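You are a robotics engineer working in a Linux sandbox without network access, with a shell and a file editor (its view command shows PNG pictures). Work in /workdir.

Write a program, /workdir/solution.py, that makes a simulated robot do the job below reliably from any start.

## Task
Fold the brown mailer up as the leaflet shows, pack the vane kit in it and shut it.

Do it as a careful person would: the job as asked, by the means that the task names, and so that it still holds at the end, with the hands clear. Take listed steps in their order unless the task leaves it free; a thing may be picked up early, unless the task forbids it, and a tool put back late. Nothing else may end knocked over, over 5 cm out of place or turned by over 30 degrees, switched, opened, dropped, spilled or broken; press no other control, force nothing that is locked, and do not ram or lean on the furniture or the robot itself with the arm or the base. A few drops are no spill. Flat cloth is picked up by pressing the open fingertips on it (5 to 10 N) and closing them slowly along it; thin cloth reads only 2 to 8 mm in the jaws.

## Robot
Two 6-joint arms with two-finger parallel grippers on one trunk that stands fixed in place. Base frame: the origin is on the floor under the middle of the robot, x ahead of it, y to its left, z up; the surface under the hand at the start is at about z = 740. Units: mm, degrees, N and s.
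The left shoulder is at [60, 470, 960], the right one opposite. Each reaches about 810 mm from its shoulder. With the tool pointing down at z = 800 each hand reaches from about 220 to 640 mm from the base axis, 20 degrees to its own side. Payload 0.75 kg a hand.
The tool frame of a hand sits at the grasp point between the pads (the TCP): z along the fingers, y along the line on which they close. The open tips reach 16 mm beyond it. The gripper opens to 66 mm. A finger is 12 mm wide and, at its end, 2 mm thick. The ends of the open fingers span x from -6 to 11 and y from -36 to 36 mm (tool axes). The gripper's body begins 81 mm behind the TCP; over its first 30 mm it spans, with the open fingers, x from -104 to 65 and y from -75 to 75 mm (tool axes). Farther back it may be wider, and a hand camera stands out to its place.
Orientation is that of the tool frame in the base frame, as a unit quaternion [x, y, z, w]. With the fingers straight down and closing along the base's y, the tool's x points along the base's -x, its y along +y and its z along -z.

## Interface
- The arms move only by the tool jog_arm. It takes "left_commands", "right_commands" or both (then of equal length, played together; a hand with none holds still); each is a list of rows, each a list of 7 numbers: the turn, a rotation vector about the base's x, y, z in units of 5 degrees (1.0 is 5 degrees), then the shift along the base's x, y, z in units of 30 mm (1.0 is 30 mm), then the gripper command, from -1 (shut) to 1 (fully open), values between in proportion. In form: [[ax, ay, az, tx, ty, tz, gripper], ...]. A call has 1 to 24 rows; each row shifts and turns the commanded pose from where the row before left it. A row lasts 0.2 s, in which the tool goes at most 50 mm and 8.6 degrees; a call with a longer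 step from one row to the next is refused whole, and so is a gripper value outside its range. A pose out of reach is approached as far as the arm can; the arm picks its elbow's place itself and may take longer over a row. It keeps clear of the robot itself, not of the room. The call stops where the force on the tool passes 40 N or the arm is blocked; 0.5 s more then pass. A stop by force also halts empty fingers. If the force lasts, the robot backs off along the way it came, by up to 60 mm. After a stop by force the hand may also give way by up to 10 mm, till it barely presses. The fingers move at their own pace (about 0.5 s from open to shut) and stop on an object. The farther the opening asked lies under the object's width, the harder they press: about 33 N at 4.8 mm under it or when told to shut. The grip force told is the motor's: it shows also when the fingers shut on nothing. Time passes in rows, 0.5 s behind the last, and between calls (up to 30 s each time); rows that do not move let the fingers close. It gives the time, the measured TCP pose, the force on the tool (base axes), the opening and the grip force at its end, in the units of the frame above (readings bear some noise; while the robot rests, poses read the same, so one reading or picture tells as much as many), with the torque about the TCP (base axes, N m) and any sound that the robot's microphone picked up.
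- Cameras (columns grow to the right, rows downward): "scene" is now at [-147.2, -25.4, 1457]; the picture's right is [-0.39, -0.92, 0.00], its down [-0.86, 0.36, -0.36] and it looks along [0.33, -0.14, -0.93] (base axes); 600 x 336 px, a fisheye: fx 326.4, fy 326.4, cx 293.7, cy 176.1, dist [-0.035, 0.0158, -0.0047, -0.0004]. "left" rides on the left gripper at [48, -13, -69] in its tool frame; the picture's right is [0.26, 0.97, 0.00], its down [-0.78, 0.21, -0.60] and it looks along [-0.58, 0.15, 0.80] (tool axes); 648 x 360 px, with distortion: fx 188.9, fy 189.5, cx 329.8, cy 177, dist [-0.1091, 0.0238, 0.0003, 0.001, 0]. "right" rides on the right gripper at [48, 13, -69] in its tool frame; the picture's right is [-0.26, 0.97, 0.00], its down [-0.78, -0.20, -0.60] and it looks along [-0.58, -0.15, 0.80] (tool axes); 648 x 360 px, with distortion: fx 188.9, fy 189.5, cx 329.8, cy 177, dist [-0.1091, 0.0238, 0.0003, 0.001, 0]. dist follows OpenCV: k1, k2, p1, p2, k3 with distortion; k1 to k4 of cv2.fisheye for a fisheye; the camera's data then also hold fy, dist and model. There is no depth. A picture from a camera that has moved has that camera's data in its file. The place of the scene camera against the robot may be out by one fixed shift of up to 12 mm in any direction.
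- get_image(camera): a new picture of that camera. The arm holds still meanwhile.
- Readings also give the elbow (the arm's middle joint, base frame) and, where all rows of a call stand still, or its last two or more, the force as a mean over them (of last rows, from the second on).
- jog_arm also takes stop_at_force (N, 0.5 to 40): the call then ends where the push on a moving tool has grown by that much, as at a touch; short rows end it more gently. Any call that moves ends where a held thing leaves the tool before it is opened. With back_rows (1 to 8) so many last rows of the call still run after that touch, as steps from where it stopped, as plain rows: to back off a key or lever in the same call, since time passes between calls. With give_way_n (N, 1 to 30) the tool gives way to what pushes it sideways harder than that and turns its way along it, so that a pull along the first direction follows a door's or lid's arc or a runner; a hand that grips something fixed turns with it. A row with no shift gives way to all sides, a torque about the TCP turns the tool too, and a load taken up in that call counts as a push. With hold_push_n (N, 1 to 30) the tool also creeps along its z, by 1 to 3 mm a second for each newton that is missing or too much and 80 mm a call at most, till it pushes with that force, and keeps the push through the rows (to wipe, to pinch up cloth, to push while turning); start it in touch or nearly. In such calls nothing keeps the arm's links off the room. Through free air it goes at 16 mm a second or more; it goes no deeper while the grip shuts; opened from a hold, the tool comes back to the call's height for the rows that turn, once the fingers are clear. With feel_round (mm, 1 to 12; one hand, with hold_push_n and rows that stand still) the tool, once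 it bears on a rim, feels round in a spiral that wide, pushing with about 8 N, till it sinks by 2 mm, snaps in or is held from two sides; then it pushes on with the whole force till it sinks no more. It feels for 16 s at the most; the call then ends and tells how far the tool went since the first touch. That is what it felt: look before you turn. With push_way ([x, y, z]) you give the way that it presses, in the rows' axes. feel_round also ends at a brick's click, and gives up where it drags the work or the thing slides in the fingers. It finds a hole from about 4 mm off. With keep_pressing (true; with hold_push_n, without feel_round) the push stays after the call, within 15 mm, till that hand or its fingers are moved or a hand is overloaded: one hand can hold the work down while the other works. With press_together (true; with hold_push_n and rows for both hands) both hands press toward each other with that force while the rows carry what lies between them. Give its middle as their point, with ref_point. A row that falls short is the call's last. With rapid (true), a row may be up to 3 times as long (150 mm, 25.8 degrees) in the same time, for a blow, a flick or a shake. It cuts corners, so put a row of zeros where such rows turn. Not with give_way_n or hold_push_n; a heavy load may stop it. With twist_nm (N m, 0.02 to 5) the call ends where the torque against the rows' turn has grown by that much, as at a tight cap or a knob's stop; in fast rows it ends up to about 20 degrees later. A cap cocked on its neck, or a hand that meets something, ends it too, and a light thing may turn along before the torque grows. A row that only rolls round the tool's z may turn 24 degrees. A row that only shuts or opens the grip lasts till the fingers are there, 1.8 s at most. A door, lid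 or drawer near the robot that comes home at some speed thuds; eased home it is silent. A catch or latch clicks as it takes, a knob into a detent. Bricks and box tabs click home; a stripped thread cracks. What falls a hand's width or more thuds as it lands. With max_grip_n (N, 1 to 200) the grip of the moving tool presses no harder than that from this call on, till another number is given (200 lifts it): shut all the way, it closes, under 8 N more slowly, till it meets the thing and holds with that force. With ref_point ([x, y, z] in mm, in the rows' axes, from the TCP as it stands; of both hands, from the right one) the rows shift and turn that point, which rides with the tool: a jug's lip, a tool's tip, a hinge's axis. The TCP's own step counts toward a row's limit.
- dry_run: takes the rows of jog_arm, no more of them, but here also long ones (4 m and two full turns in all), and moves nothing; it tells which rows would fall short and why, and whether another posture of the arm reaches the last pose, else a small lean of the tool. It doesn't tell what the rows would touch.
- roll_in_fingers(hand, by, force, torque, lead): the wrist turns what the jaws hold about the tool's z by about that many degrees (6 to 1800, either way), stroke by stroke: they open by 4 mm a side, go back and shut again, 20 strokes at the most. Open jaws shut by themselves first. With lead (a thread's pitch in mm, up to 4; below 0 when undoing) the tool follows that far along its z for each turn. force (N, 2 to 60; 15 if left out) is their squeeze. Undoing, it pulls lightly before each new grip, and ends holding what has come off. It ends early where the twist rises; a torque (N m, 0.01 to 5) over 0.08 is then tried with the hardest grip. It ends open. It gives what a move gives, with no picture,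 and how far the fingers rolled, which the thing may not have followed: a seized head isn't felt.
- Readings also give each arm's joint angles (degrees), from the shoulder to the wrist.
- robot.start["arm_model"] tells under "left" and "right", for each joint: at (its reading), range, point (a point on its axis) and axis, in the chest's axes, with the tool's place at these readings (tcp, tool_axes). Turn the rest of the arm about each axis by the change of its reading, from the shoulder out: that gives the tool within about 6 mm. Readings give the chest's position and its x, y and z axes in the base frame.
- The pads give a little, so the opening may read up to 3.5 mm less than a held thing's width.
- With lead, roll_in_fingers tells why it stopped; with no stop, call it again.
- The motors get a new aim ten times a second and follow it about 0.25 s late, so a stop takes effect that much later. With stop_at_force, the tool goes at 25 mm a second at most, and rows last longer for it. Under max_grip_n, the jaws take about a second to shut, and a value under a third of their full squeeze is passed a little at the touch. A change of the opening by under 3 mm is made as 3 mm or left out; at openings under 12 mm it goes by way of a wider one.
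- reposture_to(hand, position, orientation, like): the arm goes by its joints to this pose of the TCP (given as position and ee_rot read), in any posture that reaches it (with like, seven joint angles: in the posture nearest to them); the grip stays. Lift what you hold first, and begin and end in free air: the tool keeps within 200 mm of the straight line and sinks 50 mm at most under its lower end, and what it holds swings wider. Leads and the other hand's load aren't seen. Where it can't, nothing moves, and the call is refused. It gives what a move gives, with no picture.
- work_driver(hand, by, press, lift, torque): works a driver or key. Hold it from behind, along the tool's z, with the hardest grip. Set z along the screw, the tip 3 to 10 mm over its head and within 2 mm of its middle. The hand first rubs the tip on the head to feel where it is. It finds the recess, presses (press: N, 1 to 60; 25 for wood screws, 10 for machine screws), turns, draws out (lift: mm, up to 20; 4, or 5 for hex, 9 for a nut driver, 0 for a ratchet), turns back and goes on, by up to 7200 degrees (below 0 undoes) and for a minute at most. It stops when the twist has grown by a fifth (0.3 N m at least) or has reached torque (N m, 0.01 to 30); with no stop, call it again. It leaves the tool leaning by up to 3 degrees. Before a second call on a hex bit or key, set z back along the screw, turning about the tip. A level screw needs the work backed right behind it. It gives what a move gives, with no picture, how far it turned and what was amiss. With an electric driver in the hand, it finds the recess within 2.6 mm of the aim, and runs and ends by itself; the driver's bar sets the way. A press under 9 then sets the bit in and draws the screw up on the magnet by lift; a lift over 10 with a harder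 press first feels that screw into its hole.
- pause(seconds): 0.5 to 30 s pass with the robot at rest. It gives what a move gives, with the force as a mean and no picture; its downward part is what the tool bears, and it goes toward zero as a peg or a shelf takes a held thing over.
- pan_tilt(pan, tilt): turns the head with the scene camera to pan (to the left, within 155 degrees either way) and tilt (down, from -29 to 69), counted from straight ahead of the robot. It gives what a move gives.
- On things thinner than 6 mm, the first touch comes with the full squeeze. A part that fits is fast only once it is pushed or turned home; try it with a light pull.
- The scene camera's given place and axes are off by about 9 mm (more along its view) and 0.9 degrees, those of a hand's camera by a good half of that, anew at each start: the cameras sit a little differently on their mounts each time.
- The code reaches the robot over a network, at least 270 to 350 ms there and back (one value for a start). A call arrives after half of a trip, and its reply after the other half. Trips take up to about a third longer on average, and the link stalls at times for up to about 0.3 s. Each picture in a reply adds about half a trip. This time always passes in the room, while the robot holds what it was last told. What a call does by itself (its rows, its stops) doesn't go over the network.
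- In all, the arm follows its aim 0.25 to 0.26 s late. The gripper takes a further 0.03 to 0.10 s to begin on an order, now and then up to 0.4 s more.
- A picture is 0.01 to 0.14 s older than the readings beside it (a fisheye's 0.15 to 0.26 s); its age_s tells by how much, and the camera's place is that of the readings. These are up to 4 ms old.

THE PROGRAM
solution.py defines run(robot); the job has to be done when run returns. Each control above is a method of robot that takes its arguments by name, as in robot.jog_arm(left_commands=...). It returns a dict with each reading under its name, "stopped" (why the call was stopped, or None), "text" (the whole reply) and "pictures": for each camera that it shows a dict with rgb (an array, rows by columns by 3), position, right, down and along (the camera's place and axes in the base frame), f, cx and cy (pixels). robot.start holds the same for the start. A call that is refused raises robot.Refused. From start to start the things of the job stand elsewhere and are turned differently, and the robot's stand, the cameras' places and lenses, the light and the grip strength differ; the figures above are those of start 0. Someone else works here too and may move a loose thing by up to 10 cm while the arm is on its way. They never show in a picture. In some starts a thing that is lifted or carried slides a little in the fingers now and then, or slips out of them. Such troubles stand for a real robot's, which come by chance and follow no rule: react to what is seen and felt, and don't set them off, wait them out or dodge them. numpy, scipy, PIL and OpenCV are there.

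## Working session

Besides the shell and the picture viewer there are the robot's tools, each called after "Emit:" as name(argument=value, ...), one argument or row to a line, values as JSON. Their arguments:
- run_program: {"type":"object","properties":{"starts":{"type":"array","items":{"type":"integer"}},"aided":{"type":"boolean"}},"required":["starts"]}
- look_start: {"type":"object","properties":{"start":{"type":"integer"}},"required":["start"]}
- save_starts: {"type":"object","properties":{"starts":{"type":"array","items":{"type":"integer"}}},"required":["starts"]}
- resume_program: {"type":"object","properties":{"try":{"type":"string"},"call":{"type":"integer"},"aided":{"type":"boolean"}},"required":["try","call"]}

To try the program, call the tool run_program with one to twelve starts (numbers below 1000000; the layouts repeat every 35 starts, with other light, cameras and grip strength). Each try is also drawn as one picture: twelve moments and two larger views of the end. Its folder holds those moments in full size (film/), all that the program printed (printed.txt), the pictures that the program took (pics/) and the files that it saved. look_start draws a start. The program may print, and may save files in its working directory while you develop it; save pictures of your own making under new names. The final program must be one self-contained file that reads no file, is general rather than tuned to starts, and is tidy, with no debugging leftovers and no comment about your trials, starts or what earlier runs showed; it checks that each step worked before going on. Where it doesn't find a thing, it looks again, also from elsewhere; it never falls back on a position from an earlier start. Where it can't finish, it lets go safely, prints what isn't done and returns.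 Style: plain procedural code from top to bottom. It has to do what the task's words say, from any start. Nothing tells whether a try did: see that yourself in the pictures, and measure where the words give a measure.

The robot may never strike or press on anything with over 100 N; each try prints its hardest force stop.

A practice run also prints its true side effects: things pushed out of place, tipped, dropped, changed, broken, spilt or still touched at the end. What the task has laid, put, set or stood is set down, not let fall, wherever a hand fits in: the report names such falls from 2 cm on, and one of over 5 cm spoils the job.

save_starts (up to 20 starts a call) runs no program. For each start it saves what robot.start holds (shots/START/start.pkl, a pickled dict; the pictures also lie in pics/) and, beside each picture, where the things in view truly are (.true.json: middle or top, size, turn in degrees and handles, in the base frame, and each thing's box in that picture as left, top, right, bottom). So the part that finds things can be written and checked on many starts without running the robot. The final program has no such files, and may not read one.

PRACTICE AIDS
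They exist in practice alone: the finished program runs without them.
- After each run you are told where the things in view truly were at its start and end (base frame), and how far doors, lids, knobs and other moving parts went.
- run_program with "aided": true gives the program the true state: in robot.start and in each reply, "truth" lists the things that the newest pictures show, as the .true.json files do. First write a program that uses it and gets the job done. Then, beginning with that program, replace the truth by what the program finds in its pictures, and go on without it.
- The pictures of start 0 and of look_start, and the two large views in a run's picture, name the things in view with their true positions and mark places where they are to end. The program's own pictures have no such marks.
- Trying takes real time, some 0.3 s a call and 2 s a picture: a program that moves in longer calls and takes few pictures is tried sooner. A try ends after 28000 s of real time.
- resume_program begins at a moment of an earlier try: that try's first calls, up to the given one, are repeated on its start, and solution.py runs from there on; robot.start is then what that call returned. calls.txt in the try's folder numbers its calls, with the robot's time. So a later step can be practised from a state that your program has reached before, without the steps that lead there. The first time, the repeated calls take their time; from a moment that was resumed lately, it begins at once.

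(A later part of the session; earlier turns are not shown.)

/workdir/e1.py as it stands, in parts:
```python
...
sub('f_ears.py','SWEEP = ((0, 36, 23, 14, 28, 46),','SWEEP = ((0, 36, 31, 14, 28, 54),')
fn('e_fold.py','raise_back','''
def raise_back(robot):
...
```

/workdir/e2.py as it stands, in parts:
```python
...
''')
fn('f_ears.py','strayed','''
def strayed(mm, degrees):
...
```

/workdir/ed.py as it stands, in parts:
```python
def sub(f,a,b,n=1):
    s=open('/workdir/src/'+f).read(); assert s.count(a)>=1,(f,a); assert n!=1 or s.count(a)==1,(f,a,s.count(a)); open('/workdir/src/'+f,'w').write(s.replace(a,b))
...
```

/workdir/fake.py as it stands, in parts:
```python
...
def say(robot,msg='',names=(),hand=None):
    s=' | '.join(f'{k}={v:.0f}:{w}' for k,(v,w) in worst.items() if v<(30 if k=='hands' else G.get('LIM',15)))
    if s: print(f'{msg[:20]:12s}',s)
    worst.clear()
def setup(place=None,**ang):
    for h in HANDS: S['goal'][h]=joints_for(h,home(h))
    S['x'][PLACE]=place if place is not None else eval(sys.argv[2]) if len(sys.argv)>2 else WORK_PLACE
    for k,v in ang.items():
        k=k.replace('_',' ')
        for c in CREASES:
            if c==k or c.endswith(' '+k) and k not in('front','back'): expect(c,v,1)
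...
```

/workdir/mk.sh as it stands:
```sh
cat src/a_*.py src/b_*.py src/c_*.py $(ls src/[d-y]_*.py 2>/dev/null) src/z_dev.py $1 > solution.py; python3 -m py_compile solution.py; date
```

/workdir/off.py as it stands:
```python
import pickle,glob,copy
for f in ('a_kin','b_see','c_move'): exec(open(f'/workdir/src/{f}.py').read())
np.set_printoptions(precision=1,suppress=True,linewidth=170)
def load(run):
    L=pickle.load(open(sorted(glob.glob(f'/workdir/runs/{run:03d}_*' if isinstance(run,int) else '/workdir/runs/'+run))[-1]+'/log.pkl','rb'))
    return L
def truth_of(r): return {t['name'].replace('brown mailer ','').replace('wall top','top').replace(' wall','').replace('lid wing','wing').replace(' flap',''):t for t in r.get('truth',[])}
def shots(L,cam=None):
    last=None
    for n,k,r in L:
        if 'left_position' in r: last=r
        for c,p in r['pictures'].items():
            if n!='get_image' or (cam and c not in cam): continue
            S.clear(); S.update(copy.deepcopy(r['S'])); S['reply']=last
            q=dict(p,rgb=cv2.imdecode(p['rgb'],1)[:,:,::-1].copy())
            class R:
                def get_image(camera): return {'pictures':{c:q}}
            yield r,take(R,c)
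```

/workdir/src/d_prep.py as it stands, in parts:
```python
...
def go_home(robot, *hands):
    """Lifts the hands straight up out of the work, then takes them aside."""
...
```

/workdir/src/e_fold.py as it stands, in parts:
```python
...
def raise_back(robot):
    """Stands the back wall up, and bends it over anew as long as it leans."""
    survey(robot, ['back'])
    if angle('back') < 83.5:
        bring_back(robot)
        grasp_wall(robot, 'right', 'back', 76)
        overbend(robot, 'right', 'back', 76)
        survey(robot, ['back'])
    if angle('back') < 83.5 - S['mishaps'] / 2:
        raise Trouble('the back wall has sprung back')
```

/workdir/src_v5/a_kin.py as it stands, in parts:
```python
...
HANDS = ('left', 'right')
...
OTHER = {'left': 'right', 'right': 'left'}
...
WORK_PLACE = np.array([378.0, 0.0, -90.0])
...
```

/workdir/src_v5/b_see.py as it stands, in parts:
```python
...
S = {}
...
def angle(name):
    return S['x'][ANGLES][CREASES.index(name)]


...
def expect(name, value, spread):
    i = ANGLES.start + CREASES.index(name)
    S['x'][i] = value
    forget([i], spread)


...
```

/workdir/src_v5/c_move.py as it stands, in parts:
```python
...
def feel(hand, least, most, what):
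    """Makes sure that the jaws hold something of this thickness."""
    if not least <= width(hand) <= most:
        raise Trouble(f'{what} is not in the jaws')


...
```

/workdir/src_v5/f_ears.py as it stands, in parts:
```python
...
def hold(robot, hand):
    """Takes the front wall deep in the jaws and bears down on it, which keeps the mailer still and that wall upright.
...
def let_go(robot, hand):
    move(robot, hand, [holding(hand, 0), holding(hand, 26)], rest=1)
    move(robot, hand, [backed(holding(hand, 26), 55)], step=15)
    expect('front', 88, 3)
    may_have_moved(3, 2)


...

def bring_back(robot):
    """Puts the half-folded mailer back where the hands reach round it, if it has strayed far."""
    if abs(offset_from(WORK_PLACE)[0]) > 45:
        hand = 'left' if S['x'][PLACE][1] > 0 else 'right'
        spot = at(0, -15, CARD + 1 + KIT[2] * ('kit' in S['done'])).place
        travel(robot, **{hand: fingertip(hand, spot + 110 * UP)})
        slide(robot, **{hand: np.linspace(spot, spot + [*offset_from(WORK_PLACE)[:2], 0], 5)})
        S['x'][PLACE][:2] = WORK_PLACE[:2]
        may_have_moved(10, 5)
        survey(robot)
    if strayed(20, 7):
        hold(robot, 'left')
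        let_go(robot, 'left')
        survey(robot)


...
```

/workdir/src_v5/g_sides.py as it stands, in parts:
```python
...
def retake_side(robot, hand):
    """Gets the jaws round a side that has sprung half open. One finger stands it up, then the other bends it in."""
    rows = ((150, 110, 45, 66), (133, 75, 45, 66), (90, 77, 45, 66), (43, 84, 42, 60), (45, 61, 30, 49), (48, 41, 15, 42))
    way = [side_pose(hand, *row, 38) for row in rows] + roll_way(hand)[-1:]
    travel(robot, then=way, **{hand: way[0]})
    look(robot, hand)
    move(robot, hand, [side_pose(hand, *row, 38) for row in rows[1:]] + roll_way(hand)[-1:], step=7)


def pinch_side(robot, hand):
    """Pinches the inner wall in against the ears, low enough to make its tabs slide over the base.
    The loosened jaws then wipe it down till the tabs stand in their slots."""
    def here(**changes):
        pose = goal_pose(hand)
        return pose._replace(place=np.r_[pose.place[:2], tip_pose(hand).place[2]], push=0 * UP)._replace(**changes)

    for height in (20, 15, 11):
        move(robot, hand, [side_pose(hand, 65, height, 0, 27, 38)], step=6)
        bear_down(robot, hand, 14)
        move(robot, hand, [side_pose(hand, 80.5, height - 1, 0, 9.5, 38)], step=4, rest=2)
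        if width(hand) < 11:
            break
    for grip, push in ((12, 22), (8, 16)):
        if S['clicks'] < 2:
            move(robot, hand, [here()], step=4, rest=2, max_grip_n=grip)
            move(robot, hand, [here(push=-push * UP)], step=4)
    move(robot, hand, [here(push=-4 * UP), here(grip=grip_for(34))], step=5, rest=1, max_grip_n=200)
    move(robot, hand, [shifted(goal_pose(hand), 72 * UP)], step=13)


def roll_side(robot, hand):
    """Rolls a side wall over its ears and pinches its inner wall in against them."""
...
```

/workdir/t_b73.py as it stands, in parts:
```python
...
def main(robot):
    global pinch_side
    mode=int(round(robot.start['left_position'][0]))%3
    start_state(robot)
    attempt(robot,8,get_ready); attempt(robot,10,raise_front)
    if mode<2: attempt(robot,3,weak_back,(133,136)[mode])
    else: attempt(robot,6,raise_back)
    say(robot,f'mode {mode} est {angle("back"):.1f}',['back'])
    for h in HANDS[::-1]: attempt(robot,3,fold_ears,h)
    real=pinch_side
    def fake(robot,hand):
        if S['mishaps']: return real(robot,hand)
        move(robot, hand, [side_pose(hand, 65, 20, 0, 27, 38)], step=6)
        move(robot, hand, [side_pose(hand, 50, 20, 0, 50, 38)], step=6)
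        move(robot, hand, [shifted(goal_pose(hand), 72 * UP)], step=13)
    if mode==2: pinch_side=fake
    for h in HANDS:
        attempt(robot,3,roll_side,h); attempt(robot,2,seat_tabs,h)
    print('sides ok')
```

```bash
cd /workdir && python3 sm.py 82_73 359 385 ro,rt,ri | sed 's/ F\[[^]]*\]//' | cut -c1-170; python3 sm.py 82_38 356 392 ro,rt,ri | sed 's/ F\[[^]]*\]//' | cut -c1-170
```

```text
== 082_start73
359 roll_side:17 survey:6 ro50 rt55 ri25 M382,2,-90 scene est[382.8 2.7 -90.1] ro51 rt52 ri53 0.80 0.95 TROUBLE the right side wall has sprung open
360 draw_back:17 reposture:6 ro50 rt55 ri25 M382,2,-90 
361 draw_back:17 reposture:6 ro50 rt55 ri25 M382,2,-90 >roll_side ('right',)
362 roll_side:3 survey:6 ro50 rt55 ri25 M382,2,-90 scene est[382.7 2.7 -90.1] ro51 rt52 ri53 0.95 0.95
363 hold:4 travel:13 ri25 M382,2,-90 l[-83 -56 90] lag[-1 1 1] w39.8 
364 hold:5 look:4 ri25 M382,2,-90 left est[382.1 3.7 -90.4] ro51 rt48 ri47 0.90
365 roll_side:7 hold:6 ro50 ri25 M382,2,-90 l[-35 -53 29] lag[1 1 0] w29.8 
366 roll_side:7 hold:8 ro50 ri25 M385,1,-90/3 l[-32 -51 30] lag[4 3 1] w1.8 
367 roll_side:7 hold:9 ro50 ri25 M383,5,-90/1 l[-36 -53 30] lag[0 -1 1] w1.8 
368 hold:13 carry:4 ro50 ri25 M379,1,-90 l[-32 -56 30] lag[0 0 1] w1.8 
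369 travel:11 reposture:6 ro50 ri25 M379,1,-90 
370 retake_side:4 travel:13 ro50 rt55 ri25 M379,1,-90 r[172 13 85] lag[-2 0 -1] w65.5 
371 retake_side:5 look:4 ro50 rt55 ri25 M379,1,-90 right est[379.5 1.2 -89.6] ro50 rt47 ri45 0.77
372 roll_side:12 retake_side:6 ro80 rt-30 ri123 M382,4,-88 r[69 19 54] lag[-6 6 28] w51.0 
373 roll_side:12 retake_side:6 ro80 rt-8 ri126 M381,4,-88 r[69 18 40] lag[-6 5 13] w45.8 
374 fake:1 pinch_side:8 ro82 rt-6 ri124 M381,4,-88 r[68 17 40] lag[-11 5 20] w46.2 
375 pinch_side:9 bear_down:6 ro83 rt-7 ri125 M381,4,-88 r[67 17 39] lag[-11 4 19] w46.0 
376 fake:1 pinch_side:10 ro83 rt-8 ri126 M381,4,-88 r[69 16 39] lag[-17 4 20] w45.5 
377 fake:1 pinch_side:8 ro84 rt-9 ri127 M381,4,-88 r[68 17 38] lag[-11 4 23] w45.5 
378 pinch_side:9 bear_down:6 ro86 rt-11 ri129 M381,4,-88 r[67 17 37] lag[-12 4 22] w45.0 
379 fake:1 pinch_side:10 ro84 rt-11 ri131 M381,3,-88 r[68 16 37] lag[-17 4 23] w44.2 
380 fake:1 pinch_side:8 ro85 rt-11 ri132 M381,3,-88 r[67 16 36] lag[-11 4 25] w44.0 
381 pinch_side:9 bear_down:6 ro86 rt-11 ri133 M381,3,-88 r[67 17 34] lag[-11 4 23] w43.0 
382 fake:1 pinch_side:10 ro85 rt-8 ri134 M380,3,-89 r[69 15 31] lag[-16 2 21] w41.2 
383 fake:1 pinch_side:15 ro84 rt-1 ri130 M374,-3,-91 r[76 7 30] lag[-10 -6 -1] w41.8 
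384 fake:1 pinch_side:16 ro91 rt40 ri129 M370,-6,-93 r[88 -4 6] lag[3 -16 -24] w18.0 STOP stopped in row 5 (right hand): the held thing left
385 fake:1 pinch_side:16 ro91 rt48 ri126 M370,-6,-92 r[90 -3 5] lag[4 -15 -25] w13.0 
== 082_start38
356 roll_side:7 hold:9 ro50 ri28 M378,1,-89 l[-35 -53 29] lag[1 -1 -1] w1.8 
357 travel:11 reposture:6 ro50 ri28 M378,1,-89 
358 retake_side:4 travel:13 ro50 rt55 ri28 M379,0,-89 r[174 11 89] lag[1 -2 2] w65.9 
359 retake_side:5 look:4 ro50 rt55 ri28 M379,0,-89 right est[379.2 1.8 -89.1] ro50 rt49 ri48 0.80
360 roll_side:12 retake_side:6 ro65 rt29 ri90 M384,5,-87 r[76 22 43] lag[0 9 17] w49.7 
361 roll_side:12 retake_side:6 ro78 rt-4 ri121 M383,5,-87 r[70 19 41] lag[-6 6 15] w46.8 
362 fake:1 pinch_side:8 ro80 rt-3 ri120 M383,5,-87 r[68 19 41] lag[-10 7 21] w47.2 
363 pinch_side:9 bear_down:6 ro82 rt-5 ri121 M383,5,-87 r[67 19 40] lag[-11 6 20] w46.8 
364 fake:1 pinch_side:10 ro81 rt-5 ri122 M381,2,-88 r[71 16 40] lag[-14 3 21] w46.4 
365 fake:1 pinch_side:8 ro82 rt-5 ri123 M382,3,-88 r[69 17 40] lag[-9 4 25] w46.4 
366 pinch_side:9 bear_down:6 ro84 rt-7 ri124 M382,3,-88 r[68 17 39] lag[-11 4 24] w46.1 
367 fake:1 pinch_side:10 ro83 rt-8 ri126 M382,2,-88 r[69 17 38] lag[-16 4 24] w45.7 
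368 fake:1 pinch_side:8 ro85 rt-10 ri128 M382,3,-88 r[67 17 37] lag[-11 4 26] w45.4 
369 pinch_side:9 bear_down:6 ro87 rt-11 ri130 M382,3,-88 r[66 17 36] lag[-13 5 25] w44.6 
370 fake:1 pinch_side:10 ro84 rt-9 ri130 M382,2,-88 r[69 17 35] lag[-16 4 25] w43.9 
371 fake:1 pinch_side:15 ro81 rt1 ri124 M377,-3,-91 r[77 8 35] lag[-8 -5 0] w44.6 
372 fake:1 pinch_side:16 ro81 rt2 ri123 M376,-4,-91 r[78 7 33] lag[-8 -6 -1] w44.6 
373 fake:1 pinch_side:15 ro81 rt10 ri116 M375,-5,-92 r[79 4 25] lag[-6 -8 -8] w43.9 
374 fake:1 pinch_side:16 ro81 rt7 ri119 M375,-5,-92 r[79 4 18] lag[-6 -9 -7] w41.8 
375 fake:1 pinch_side:17 ro83 rt-1 ri127 M376,-5,-91 r[77 6 17] lag[-8 -6 -1] w40.0 
376 fake:1 pinch_side:18 ro75 rt-5 ri125 M376,-18,-92/16 r[83 2 68] lag[-2 -11 -22] w43.2 
377 roll_side:16 let_go:1 ro74 rt-5 ri124 M385,-22,-93/18 l[-31 -51 34] lag[5 1 5] w25.9 
378 roll_side:16 let_go:2 ro73 rt-5 ri124 M387,-20,-94/17 l[-69 -52 71] lag[1 0 -2] w26.3 
379 survey:2 go_home:5 ro74 rt-5 ri124 M390,-21,-93/16 l[-72 -54 127] lag[-2 -2 -3] w26.3 r[88 15 131] lag[2 2 1] F[0 1 -3] w42.8 
380 go_home:6 travel:10 ro74 rt-5 ri124 M522,-288,-125/14 r[354 101 303] lag[1 -1 2] w42.8 TROUBLE the right arm finds no way to its next posture
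381 draw_back:11 ro75 rt-6 ri125 M523,-288,-125/15 l[-70 -52 131] lag[0 0 1] w46.1 
382 draw_back:11 ro48 rt7 ri76 M567,-362,-80/16 r[354 102 305] lag[0 -1 4] w62.6 heard: thud
383 draw_back:13 lift_off:3 ro48 rt7 ri76 M567,-362,-80/16 r[350 92 312] lag[0 1 1] w62.6 
384 draw_back:13 lift_off:4 ro48 rt7 ri76 M567,-362,-80/16 r[343 63 347] lag[0 -4 -2] w62.6 
385 draw_back:13 lift_off:3 ro48 rt7 ri76 M567,-362,-80/16 l[-79 -54 140] lag[0 -1 -2] w46.1 
386 draw_back:13 lift_off:4 ro48 rt7 ri76 M567,-362,-80/16 l[-102 -53 184] lag[-2 0 -1] w46.1 
387 draw_back:15 go_home:5 ro48 rt7 ri76 M567,-362,-80/16 l[-103 -53 184] lag[-2 -1 -1] w46.1 r[341 64 353] lag[-1 -3 4] F[1 0 -2] w62.6 
388 go_home:6 travel:10 ro48 rt7 ri76 M567,-362,-80/16 r[378 75 285] lag[-1 -2 -2] w62.6 
389 travel:11 reposture:6 ro48 rt7 ri76 M567,-362,-80/16 
390 go_home:6 travel:13 ro48 rt7 ri76 M567,-362,-80/16 l[-309 -44 234] lag[0 0 4] w65.9 r[312 -56 228] lag[2 -1 -2] F[0 0 -1] w65.9 
391 draw_back:17 reposture:6 ro48 rt7 ri76 M567,-362,-80/16 
392 draw_back:17 reposture:6 ro48 rt7 ri76 M567,-362,-80/16 >roll_side ('right',)
```

```bash
cd /workdir && python3 sm.py 82_62 262 279 lo,lt,li,B | sed 's/ F\[[^]]*\]//' | cut -c1-190; cat fake.py | head -70; cat f2.py
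```

```text
== 082_start62
262 roll_side:17 survey:6 lo52 lt38 li65 M388,-2,-91 scene est[390.6 2.3 -90.6] B81 lo50 lt52 li53 0.73 0.91 TROUBLE the left side wall has sprung open
263 draw_back:17 reposture:6 lo52 lt38 li65 M388,-2,-91 
264 draw_back:17 reposture:6 lo52 lt38 li65 M388,-2,-91 >roll_side ('left',)
265 roll_side:3 survey:6 lo52 lt38 li65 M388,-2,-91 scene est[390.3 2.5 -90.7] B81 lo50 lt52 li53 0.91 0.91
266 hold:4 travel:13 B80 lo52 lt38 li65 M388,-2,-91 l[-83 -55 89] lag[-1 0 0] w40.1 
267 hold:5 look:4 B80 lo52 lt38 li65 M388,-2,-91 left est[390.1 2.5 -90.7] B81 lo52 lt49 li53 0.89
268 bring_back:11 hold:6 B92 lo81 lt34 li82 M389,-8,-90 l[-31 -45 48] lag[5 8 19] w28.8 TROUBLE something is in the way of the left hand
269 draw_back:11 B92 lo81 lt35 li80 M389,-9,-90 l[-31 -45 48] lag[5 8 18] w49.0 
270 draw_back:13 lift_off:3 B92 lo81 lt36 li79 M388,2,-91 l[-42 -52 49] lag[3 2 8] w49.2 
271 draw_back:13 lift_off:4 B81 lo52 lt38 li65 M388,6,-92 l[-68 -54 82] lag[-1 0 -1] w49.0 
272 draw_back:15 go_home:5 B81 lo52 lt38 li65 M388,6,-92 l[-71 -55 127] lag[-5 0 -3] w49.0 
273 go_home:6 travel:13 lo52 lt38 li65 M388,6,-92 l[-308 -67 232] lag[-1 -3 2] w66.0 
274 draw_back:17 reposture:6 lo52 lt38 li65 M388,6,-92 
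275 draw_back:17 reposture:6 lo52 lt38 li65 M388,6,-92 >roll_side ('left',)
276 roll_side:3 survey:6 lo52 lt38 li65 M388,6,-92 scene est[389.9 9.7 -91.4] B81 lo50 lt53 li54 0.91 0.91
277 hold:4 travel:13 B81 lo52 lt38 li65 M388,6,-92 l[-83 -58 89] lag[-1 -1 0] w40.1 
278 hold:5 look:4 B81 lo52 lt38 li65 M388,6,-92 left est[389.1 9.6 -91.6] B81 lo52 lt49 li52 0.90
279 bring_back:11 hold:6 B92 lo78 lt35 li81 M390,-3,-91 l[-32 -44 50] lag[4 9 20] w30.7 TROUBLE something is in the way of the left hand
"""python3 fake.py eN.py [x0]: plays main() on a perfect robot, and lists the tightest spots per function."""
import sys,glob
from clear import *
import clear
G=clear.__dict__
for f in sorted(glob.glob('/workdir/src/[d-y]_*.py')): exec(compile(open(f).read(),'SRC','exec'),G)
exec(open(sys.argv[1]).read(),G)
globals().update({k:v for k,v in G.items() if k not in globals()})
worst={}
def place():
    f=sys._getframe(); out=[]
    while f:
        if f.f_code.co_filename=='SRC': out.append(f'{f.f_code.co_name}:{f.f_lineno-f.f_code.co_firstlineno}')
        f=f.f_back
    return ' '.join(out[::-1][-2:])
def note(k,v,what=''):
    if v<worst.get(k,(1e9,))[0]: worst[k]=(v,what+'@'+place())
def inspect(moving):
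    C={h:cloud(goal_pose(h),S['grip'][h]) for h in HANDS}
    M=mailer_cloud(dict(zip(CREASES,S['x'][ANGLES])),4.)
    M={n:v for n,v in M.items() if v[:,2].max()>746}
    g=gaps({k:v[::2] for k,v in C['left'].items()},C['right'],40) if np.linalg.norm(goal_pose('left').place-goal_pose('right').place)<350 else []
    if g: note('hands',g[0][0],g[0][1]+'/'+g[0][2])
    for h in moving:
        q=S['goal'][h]; p,_=forward(h,q)
        note(h[0]+'.joint',min(175-abs(q[3]),175-abs(q[5]),126-q[4],q[4]+105,3*(70-q[1]),2*(q[2]-2)),str(q.round().astype(int)))
        note(h[0]+'.sing',abs(q[4])*1.5)
        for k,v in C[h].items():
            note(h[0]+'.chest',chest(v)+15,k)
            if k not in('tip','finger'): note(h[0]+'.table',v[:,2].min()-742+5,k)
        g=gaps({k:v[::2] for k,v in C[h].items() if k not in('tip','finger')},M,20)
        if g: note(h[0]+'.box',g[0][0]+5,g[0][1]+'/'+g[0][2])
def go(robot,left=None,right=None,step=25.,rest=0,**o):
    paths={h:[goal_pose(h)]+list(p) for h,p in zip(HANDS,(left,right)) if p}
    for i in range(1,max(len(p) for p in paths.values())):
        legs={h:(p[min(i,len(p))-1],p[min(i,len(p)-1)]) for h,p in paths.items()}
        n=1+int(max(max(np.linalg.norm(b.place-a.place)/20,np.linalg.norm(rotvec(b.axes@a.axes.T))/8) for a,b in legs.values()))
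        for t in np.arange(1,n+1)/n:
            for h,(a,b) in legs.items():
                want=between(a,b,t); S['goal'][h]=joints_for(h,want,S['goal'][h]); S['push'][h]=b.push
                if np.linalg.norm(goal_pose(h).place-want.place)>1: note(h[0]+'.reach',-1)
                if b.grip is not None: S['grip'][h]=b.grip if a.grip is None else a.grip+(b.grip-a.grip)*t
            inspect(paths)
    S['reply']=dict(S['reply'])
    for h in paths: S['reply'][h+'_gripper_force']=0; S['reply'][h+'_ft_force']=-S['push'][h]*1.8; S['reply'][h+'_gripper_width']=max(33*(1+S['grip'][h]),G.get('WIDTH',0))
def reposture(robot,hand,q):
    a=S['goal'][hand].copy()
    for t in np.linspace(0,1,12): S['goal'][hand]=a+(q-a)*t; inspect([hand])
    worst.pop(hand[0]+'.sing',None)
def say(robot,msg='',names=(),hand=None):
    s=' | '.join(f'{k}={v:.0f}:{w}' for k,(v,w) in worst.items() if v<(30 if k=='hands' else G.get('LIM',15)))
    if s: print(f'{msg[:20]:12s}',s)
    worst.clear()
def setup(place=None,**ang):
    for h in HANDS: S['goal'][h]=joints_for(h,home(h))
    S['x'][PLACE]=place if place is not None else eval(sys.argv[2]) if len(sys.argv)>2 else WORK_PLACE
    for k,v in ang.items():
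        k=k.replace('_',' ')
        for c in CREASES:
            if c==k or c.endswith(' '+k) and k not in('front','back'): expect(c,v,1)
nop=lambda *a,**k: 1.0
class R:
    truth={}; n=0
    def __getattr__(s,n): return lambda **k: S['reply']
G.update(setup=setup,local=nop,look_for_kit=lambda r:np.array([476,-335,-155.]),find_kit=lambda *a:np.array([476,-335,-155.]),find_mount=nop,go=go,reposture=reposture,say=say,take=nop,track=nop,find_bend=nop,feel=nop,bear_down=nop,settle=nop,joints=lambda h:S['goal'][h],print=lambda *a:0,show=print)
G['main'](R()); say(None,'end')
WIDTH=2.5
def main(robot):
    global survey, square_up, is_packed, look, width, is_shut
    def survey(robot,*a): go_home(robot)
    square_up=lambda r:0
    w0=width; width=lambda h:61
    setup(FIRST_PLACE); calibrate(robot); say(robot,'cal')
    break_front(robot); say(robot,'break'); width=w0
    raise_front(robot); say(robot,'front')
    raise_back(robot); say(robot,'back')
    for h,n,x in (('left','front',60),('right','back',76)):
        grasp_wall(robot,h,n,x); move(robot,h,overbending(h,n,34,x)); say(robot,'r34 '+n); expect(n,88,1); move(robot,h,overbending(h,n,34,x)[::-1]); lift_off(robot,h); go_home(robot)
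    for h in HANDS[::-1]: fold_ears(robot,h); say(robot,'ears '+h)
    for h in HANDS:
        width=lambda h:20
        roll_side(robot,h); say(robot,'side '+h); width=w0
        for n in ('outer','top','inner'): expect(h+' '+n,55,1)
        roll_side(robot,h); say(robot,'retake')
        try: seat_tabs(robot,h)
        except Trouble: say(robot,'tabs '+h)
    r=[True,False]; is_packed=lambda k:r.pop()
    pack_kit(robot); say(robot,'kit')
    for h in HANDS[::-1]: fold_wing(robot,h); say(robot,'wing '+h)
    shut_lid(robot); say(robot,'lid')
```

```bash
cd /workdir && python3 - <<'E'
from ed import *
sub('e_fold.py','''    if angle('back') < 83.5:''','''    if angle('back') < 84:''')
sub('e_fold.py','''< 83.5 - S['mishaps'] / 2''','''< 84 - S['mishaps'] / 2''')
sub('f_ears.py','''def bring_back(robot):''','''def bring_back(robot, holder='left'):''')
sub('f_ears.py','''        hold(robot, 'left')
        let_go(robot, 'left')''','''        hold(robot, holder)
        let_go(robot, holder)''')
sub('g_sides.py','''    bring_back(robot)
''','''    bring_back(robot, OTHER[hand])
''')
sub('g_sides.py','''            break
    for grip, push''','''            break
    feel(hand, 5, 25, 'the side wall')
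    for grip, push''')
sub('g_sides.py','''One finger stands it up, then the other bends it in.''','''The outer finger stands it up, the other bends it in.''')
sub('g_sides.py','''((150, 110, 45, 66), (133, 75, 45, 66), (90, 77, 45, 66), (43, 84, 42, 60), (45, 61, 30, 49), (48, 41, 15, 42))''',
 '''((150, 110, 45, 66), (112, 92, 52, 66), (50, 94, 52, 66), (43, 84, 42, 60), (45, 61, 30, 49), (48, 41, 15, 42))''')
E
cat > f6.py <<'E'
WIDTH=2.5
def main(robot):
    global survey, width
    def survey(robot,*a): go_home(robot)
    setup(WORK_PLACE,front=89,back=85,front_ear=90,back_ear=90)
    width=lambda h:20
    for h in HANDS:
        for n,v in zip(('outer','top','inner'),(52,40,60)): expect(h+' '+n,v,1)
        roll_side(robot,h); say(robot,'retake')
E
python3 fake.py f6.py; python3 - <<'E'
import pickle,glob,numpy as np
for d in sorted(glob.glob('/workdir/runs/07[5679]_*')+glob.glob('/workdir/runs/082_*')):
    L=pickle.load(open(d+'/log.pkl','rb')); out=[]; on=False
    for n,k,r in L:
        w=r.get('where',[])
        if any(x.startswith('pry_edge') for x in w) or (on and any(x.startswith('scoop_front') for x in w)):
            on=any(x.startswith('pry_edge') for x in w)
            out.append(f"{r['right_ft_force'][2]:.0f}"+('!' if r.get('stopped') else '')+('' if on else f"/w{r['right_gripper_width']:.0f};"))
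    print(d[-10:],' '.join(out))
E
```

```text
retake       l.box=14:cam/left outer@roll_side:15 pinch_side:10
retake       r.box=14:cam/right outer@roll_side:15 pinch_side:10
75_start37 12 16 23 25 18/w60;
75_start38 16 18 24 24 18/w59;
75_start39 15 20 24 28 18/w59;
75_start40 18 22 25 27 17/w60;
75_start41 14 18 31 30 19/w60;
75_start42 14 17 30 26 18/w61;
76_start43 15 18 24 26 18/w60;
76_start45 10 18 23 26 18/w59;
76_start46 12 16 26 27 17/w61;
76_start48 8 18 22 26 17/w60;
76_start49 19 20 26 27 17/w62;
76_start50 10 15 24 28 18/w60;
76_start51 
76_start52 11 18 22 26 18/w61;
76_start53 10 21 23 26 17/w61;
76_start54 11 18 22 26 17/w60;
76_start56 9 16 22 25 18/w60;
76_start57 10 14 23 22 17/w61;
77_start58 11 19 24 24 18/w60;
77_start59 9 18 22 2! 1/w64; 9 17 22 26 19/w59;
77_start60 12 15 22 24 15/w61;
77_start61 8 17 24 26 16/w62;
77_start62 11 18 24 24 17/w58;
77_start63 12 19 23 29 14/w62;
77_start64 12 18 24 23 17/w60;
77_start65 15 17 22 25 17/w60;
77_start66 12 18 23 26 17/w60;
77_start67 13 16 21 21 17/w58;
77_start68 11 17 22 25 18/w61;
77_start69 10 18 23 27 16/w61;
79_start73 9 17 24 24 18/w60;
82_start38 16 18 22 27 16/w63;
82_start48 9 17 24 26 19/w61;
82_start58 12 15 25 26 15/w61;
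82_start59 12 19 24 29 17/w60;
82_start62 16 17 25 22 17/w58;
82_start63 11 18 22 24 17/w59;
82_start64 14 19 25 26 17/w61;
82_start73 12 16 24 24 15/w61;
```

```bash
cd /workdir && python3 - <<'E'
import glob
for d in sorted(glob.glob('runs/078_*')):
    L=[l.split() for l in open(d+'/calls.txt') if l[0].isdigit()]
    print(d[-7:],[(L[i][0],L[i][1]) for i in range(2,len(L)-1) if L[i][3]==L[i+1][3]=='reposture_to' and L[i-1][3]!='reposture_to' and float(L[i+1][1])-float(L[i][1])<1.6], 'pauses',[l[0] for l in L if l[3]=='pause'][:2])
E
sed -n '95,125p' runs/078_start75/calls.txt | awk '{printf "%s %s %s; ",$1,$2,$4}'; echo; ls runs/078_start75/pics | grep png | tr '\n' ' ' | cut -c1-900
```

```text
start70 [('475', '1015.6')] pauses ['111', '119']
start71 [('407', '886.4'), ('490', '1065.0')] pauses ['119', '127']
start72 [('170', '376.2'), ('470', '1006.6')] pauses ['95', '103']
start73 [('217', '457.3'), ('302', '636.3'), ('330', '695.3'), ('358', '754.6'), ('388', '817.2'), ('416', '876.1'), ('444', '935.7')] pauses ['136', '144']
start74 [('458', '1005.4')] pauses ['110', '118']
start75 [('68', '130.3'), ('461', '974.8')] pauses ['128', '136']
start76 [('43', '76.6'), ('458', '964.0')] pauses ['124', '132']
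start77 [('451', '958.4')] pauses ['120', '128']
start78 [('461', '1007.5')] pauses ['119', '127']
start79 [('453', '958.4')] pauses ['108', '116']
start80 [('128', '259.1'), ('500', '1074.2')] pauses ['154', '162']
start86 [('481', '994.0')] pauses ['120', '128']
95 170.1 jog_arm; 96 174.2 reposture_to; 97 176.4 jog_arm; 98 180.9 reposture_to; 99 183.6 jog_arm; 100 183.9 get_image; 101 184.6 get_image; 102 187.1 jog_arm; 103 187.4 get_image; 104 188.2 get_image; 105 190.1 jog_arm; 106 192.1 jog_arm; 107 196.1 reposture_to; 108 198.1 jog_arm; 109 202.6 reposture_to; 110 203.8 jog_arm; 111 204.2 get_image; 112 205.1 get_image; 113 210.7 jog_arm; 114 214.0 jog_arm; 115 214.3 get_image; 116 215.1 get_image; 117 217.3 jog_arm; 118 218.3 jog_arm; 119 219.4 jog_arm; 120 220.8 jog_arm; 121 222.5 jog_arm; 122 224.2 jog_arm; 123 226.0 jog_arm; 124 227.7 jog_arm; 125 238.7 jog_arm; 
000_left.png 000_right.png 000_scene.png 007_scene.png 009_left.png 010_right.png 013_left.png 014_right.png 017_left.png 018_right.png 026_left.png 027_right.png 030_left.png 031_right.png 040_scene.png 042_right.png 053_scene.png 055_right.png 059_scene.png 070_scene.png 091_scene.png 092_scene.png 093_scene.png 106_scene.png 108_left.png 109_right.png 111_left.png 112_right.png 115_left.png 116_right.png 124_left.png 125_right.png 128_left.png 129_right.png 137_scene.png 138_scene.png 141_left.png 142_right.png 175_left.png 181_scene.png 195_scene.png 196_scene.png 214_scene.png 217_right.png 240_scene.png 241_scene.png 243_left.png 248_right.png 256_right.png 267_scene.png 269_right.png 275_left.png 283_left.png 294_scene.png 296_right.png 302_left.png 322_scene.png 323_scene.png 333_scene.png 335_left.png 343_right.png 363_scene.png 364_scene.png 374_scene.png 375_scene.png 377_righ
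```

```bash
cd /workdir && sed -n '50,72p' runs/078_start75/calls.txt | awk '{printf "%s %s %s; ",$1,$2,$4}'; echo; python3 - <<'E'
import pickle,glob,numpy as np,collections
M=collections.defaultdict(list)
for d in sorted(glob.glob('/workdir/runs/07[79]_*')+glob.glob('/workdir/runs/082_*')):
    L=pickle.load(open(d+'/log.pkl','rb'))
    for n,k,r in L:
        w=r.get('where',[])
        if n=='jog_arm' and w:
            for h in ('left','right'):
                if h+'_commands' in k: M[' '.join(w[-2:])].append(np.linalg.norm(r[h+'_ft_force']))
for k,v in sorted(M.items(),key=lambda kv:-max(kv[1]))[:14]: print(k,len(v),np.percentile(v,[50,90,100]).round())
E
```

```text
50 92.5 jog_arm; 51 98.2 jog_arm; 52 100.0 jog_arm; 53 102.1 jog_arm; 54 105.1 jog_arm; 55 105.5 get_image; 56 108.8 jog_arm; 57 110.3 jog_arm; 58 111.9 jog_arm; 59 116.1 jog_arm; 60 117.5 jog_arm; 61 119.0 jog_arm; 62 120.4 jog_arm; 63 121.8 jog_arm; 64 123.3 jog_arm; 65 124.9 jog_arm; 66 126.5 jog_arm; 67 129.2 jog_arm; 68 130.3 reposture_to; 69 131.4 reposture_to; 70 132.4 reposture_to; 71 133.5 reposture_to; 72 133.8 get_image; 
pinch_side:9 bear_down:6 32 [ 4. 26. 38.]
fake:1 pinch_side:8 14 [ 7. 28. 33.]
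roll_side:15 pinch_side:16 46 [19. 24. 33.]
raise_front:19 overbend:9 21 [30. 31. 33.]
seat_tabs:11 press:10 37 [25. 28. 30.]
overbend:11 bear_down:6 66 [24. 27. 30.]
scoop_front:9 pry_edge:11 22 [26. 27. 29.]
scoop_front:9 pry_edge:10 22 [24. 26. 26.]
fake:1 pinch_side:16 15 [19. 22. 26.]
raise_back:6 overbend:9 17 [24. 25. 25.]
slide:3 press:3 152 [13. 18. 24.]
square_up:15 slide:5 131 [15. 20. 23.]
slide:3 press:10 113 [16. 20. 23.]
roll_side:10 raise_side:11 78 [ 9. 18. 23.]
```

```bash
cd /workdir && sed -i 's/attempt(robot,3,roll_side,h)/attempt(robot,3 if mode==2 else 2,roll_side,h)/' t_b73.py && sh mk.sh t_b73.py
```

```text
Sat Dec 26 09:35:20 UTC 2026
```

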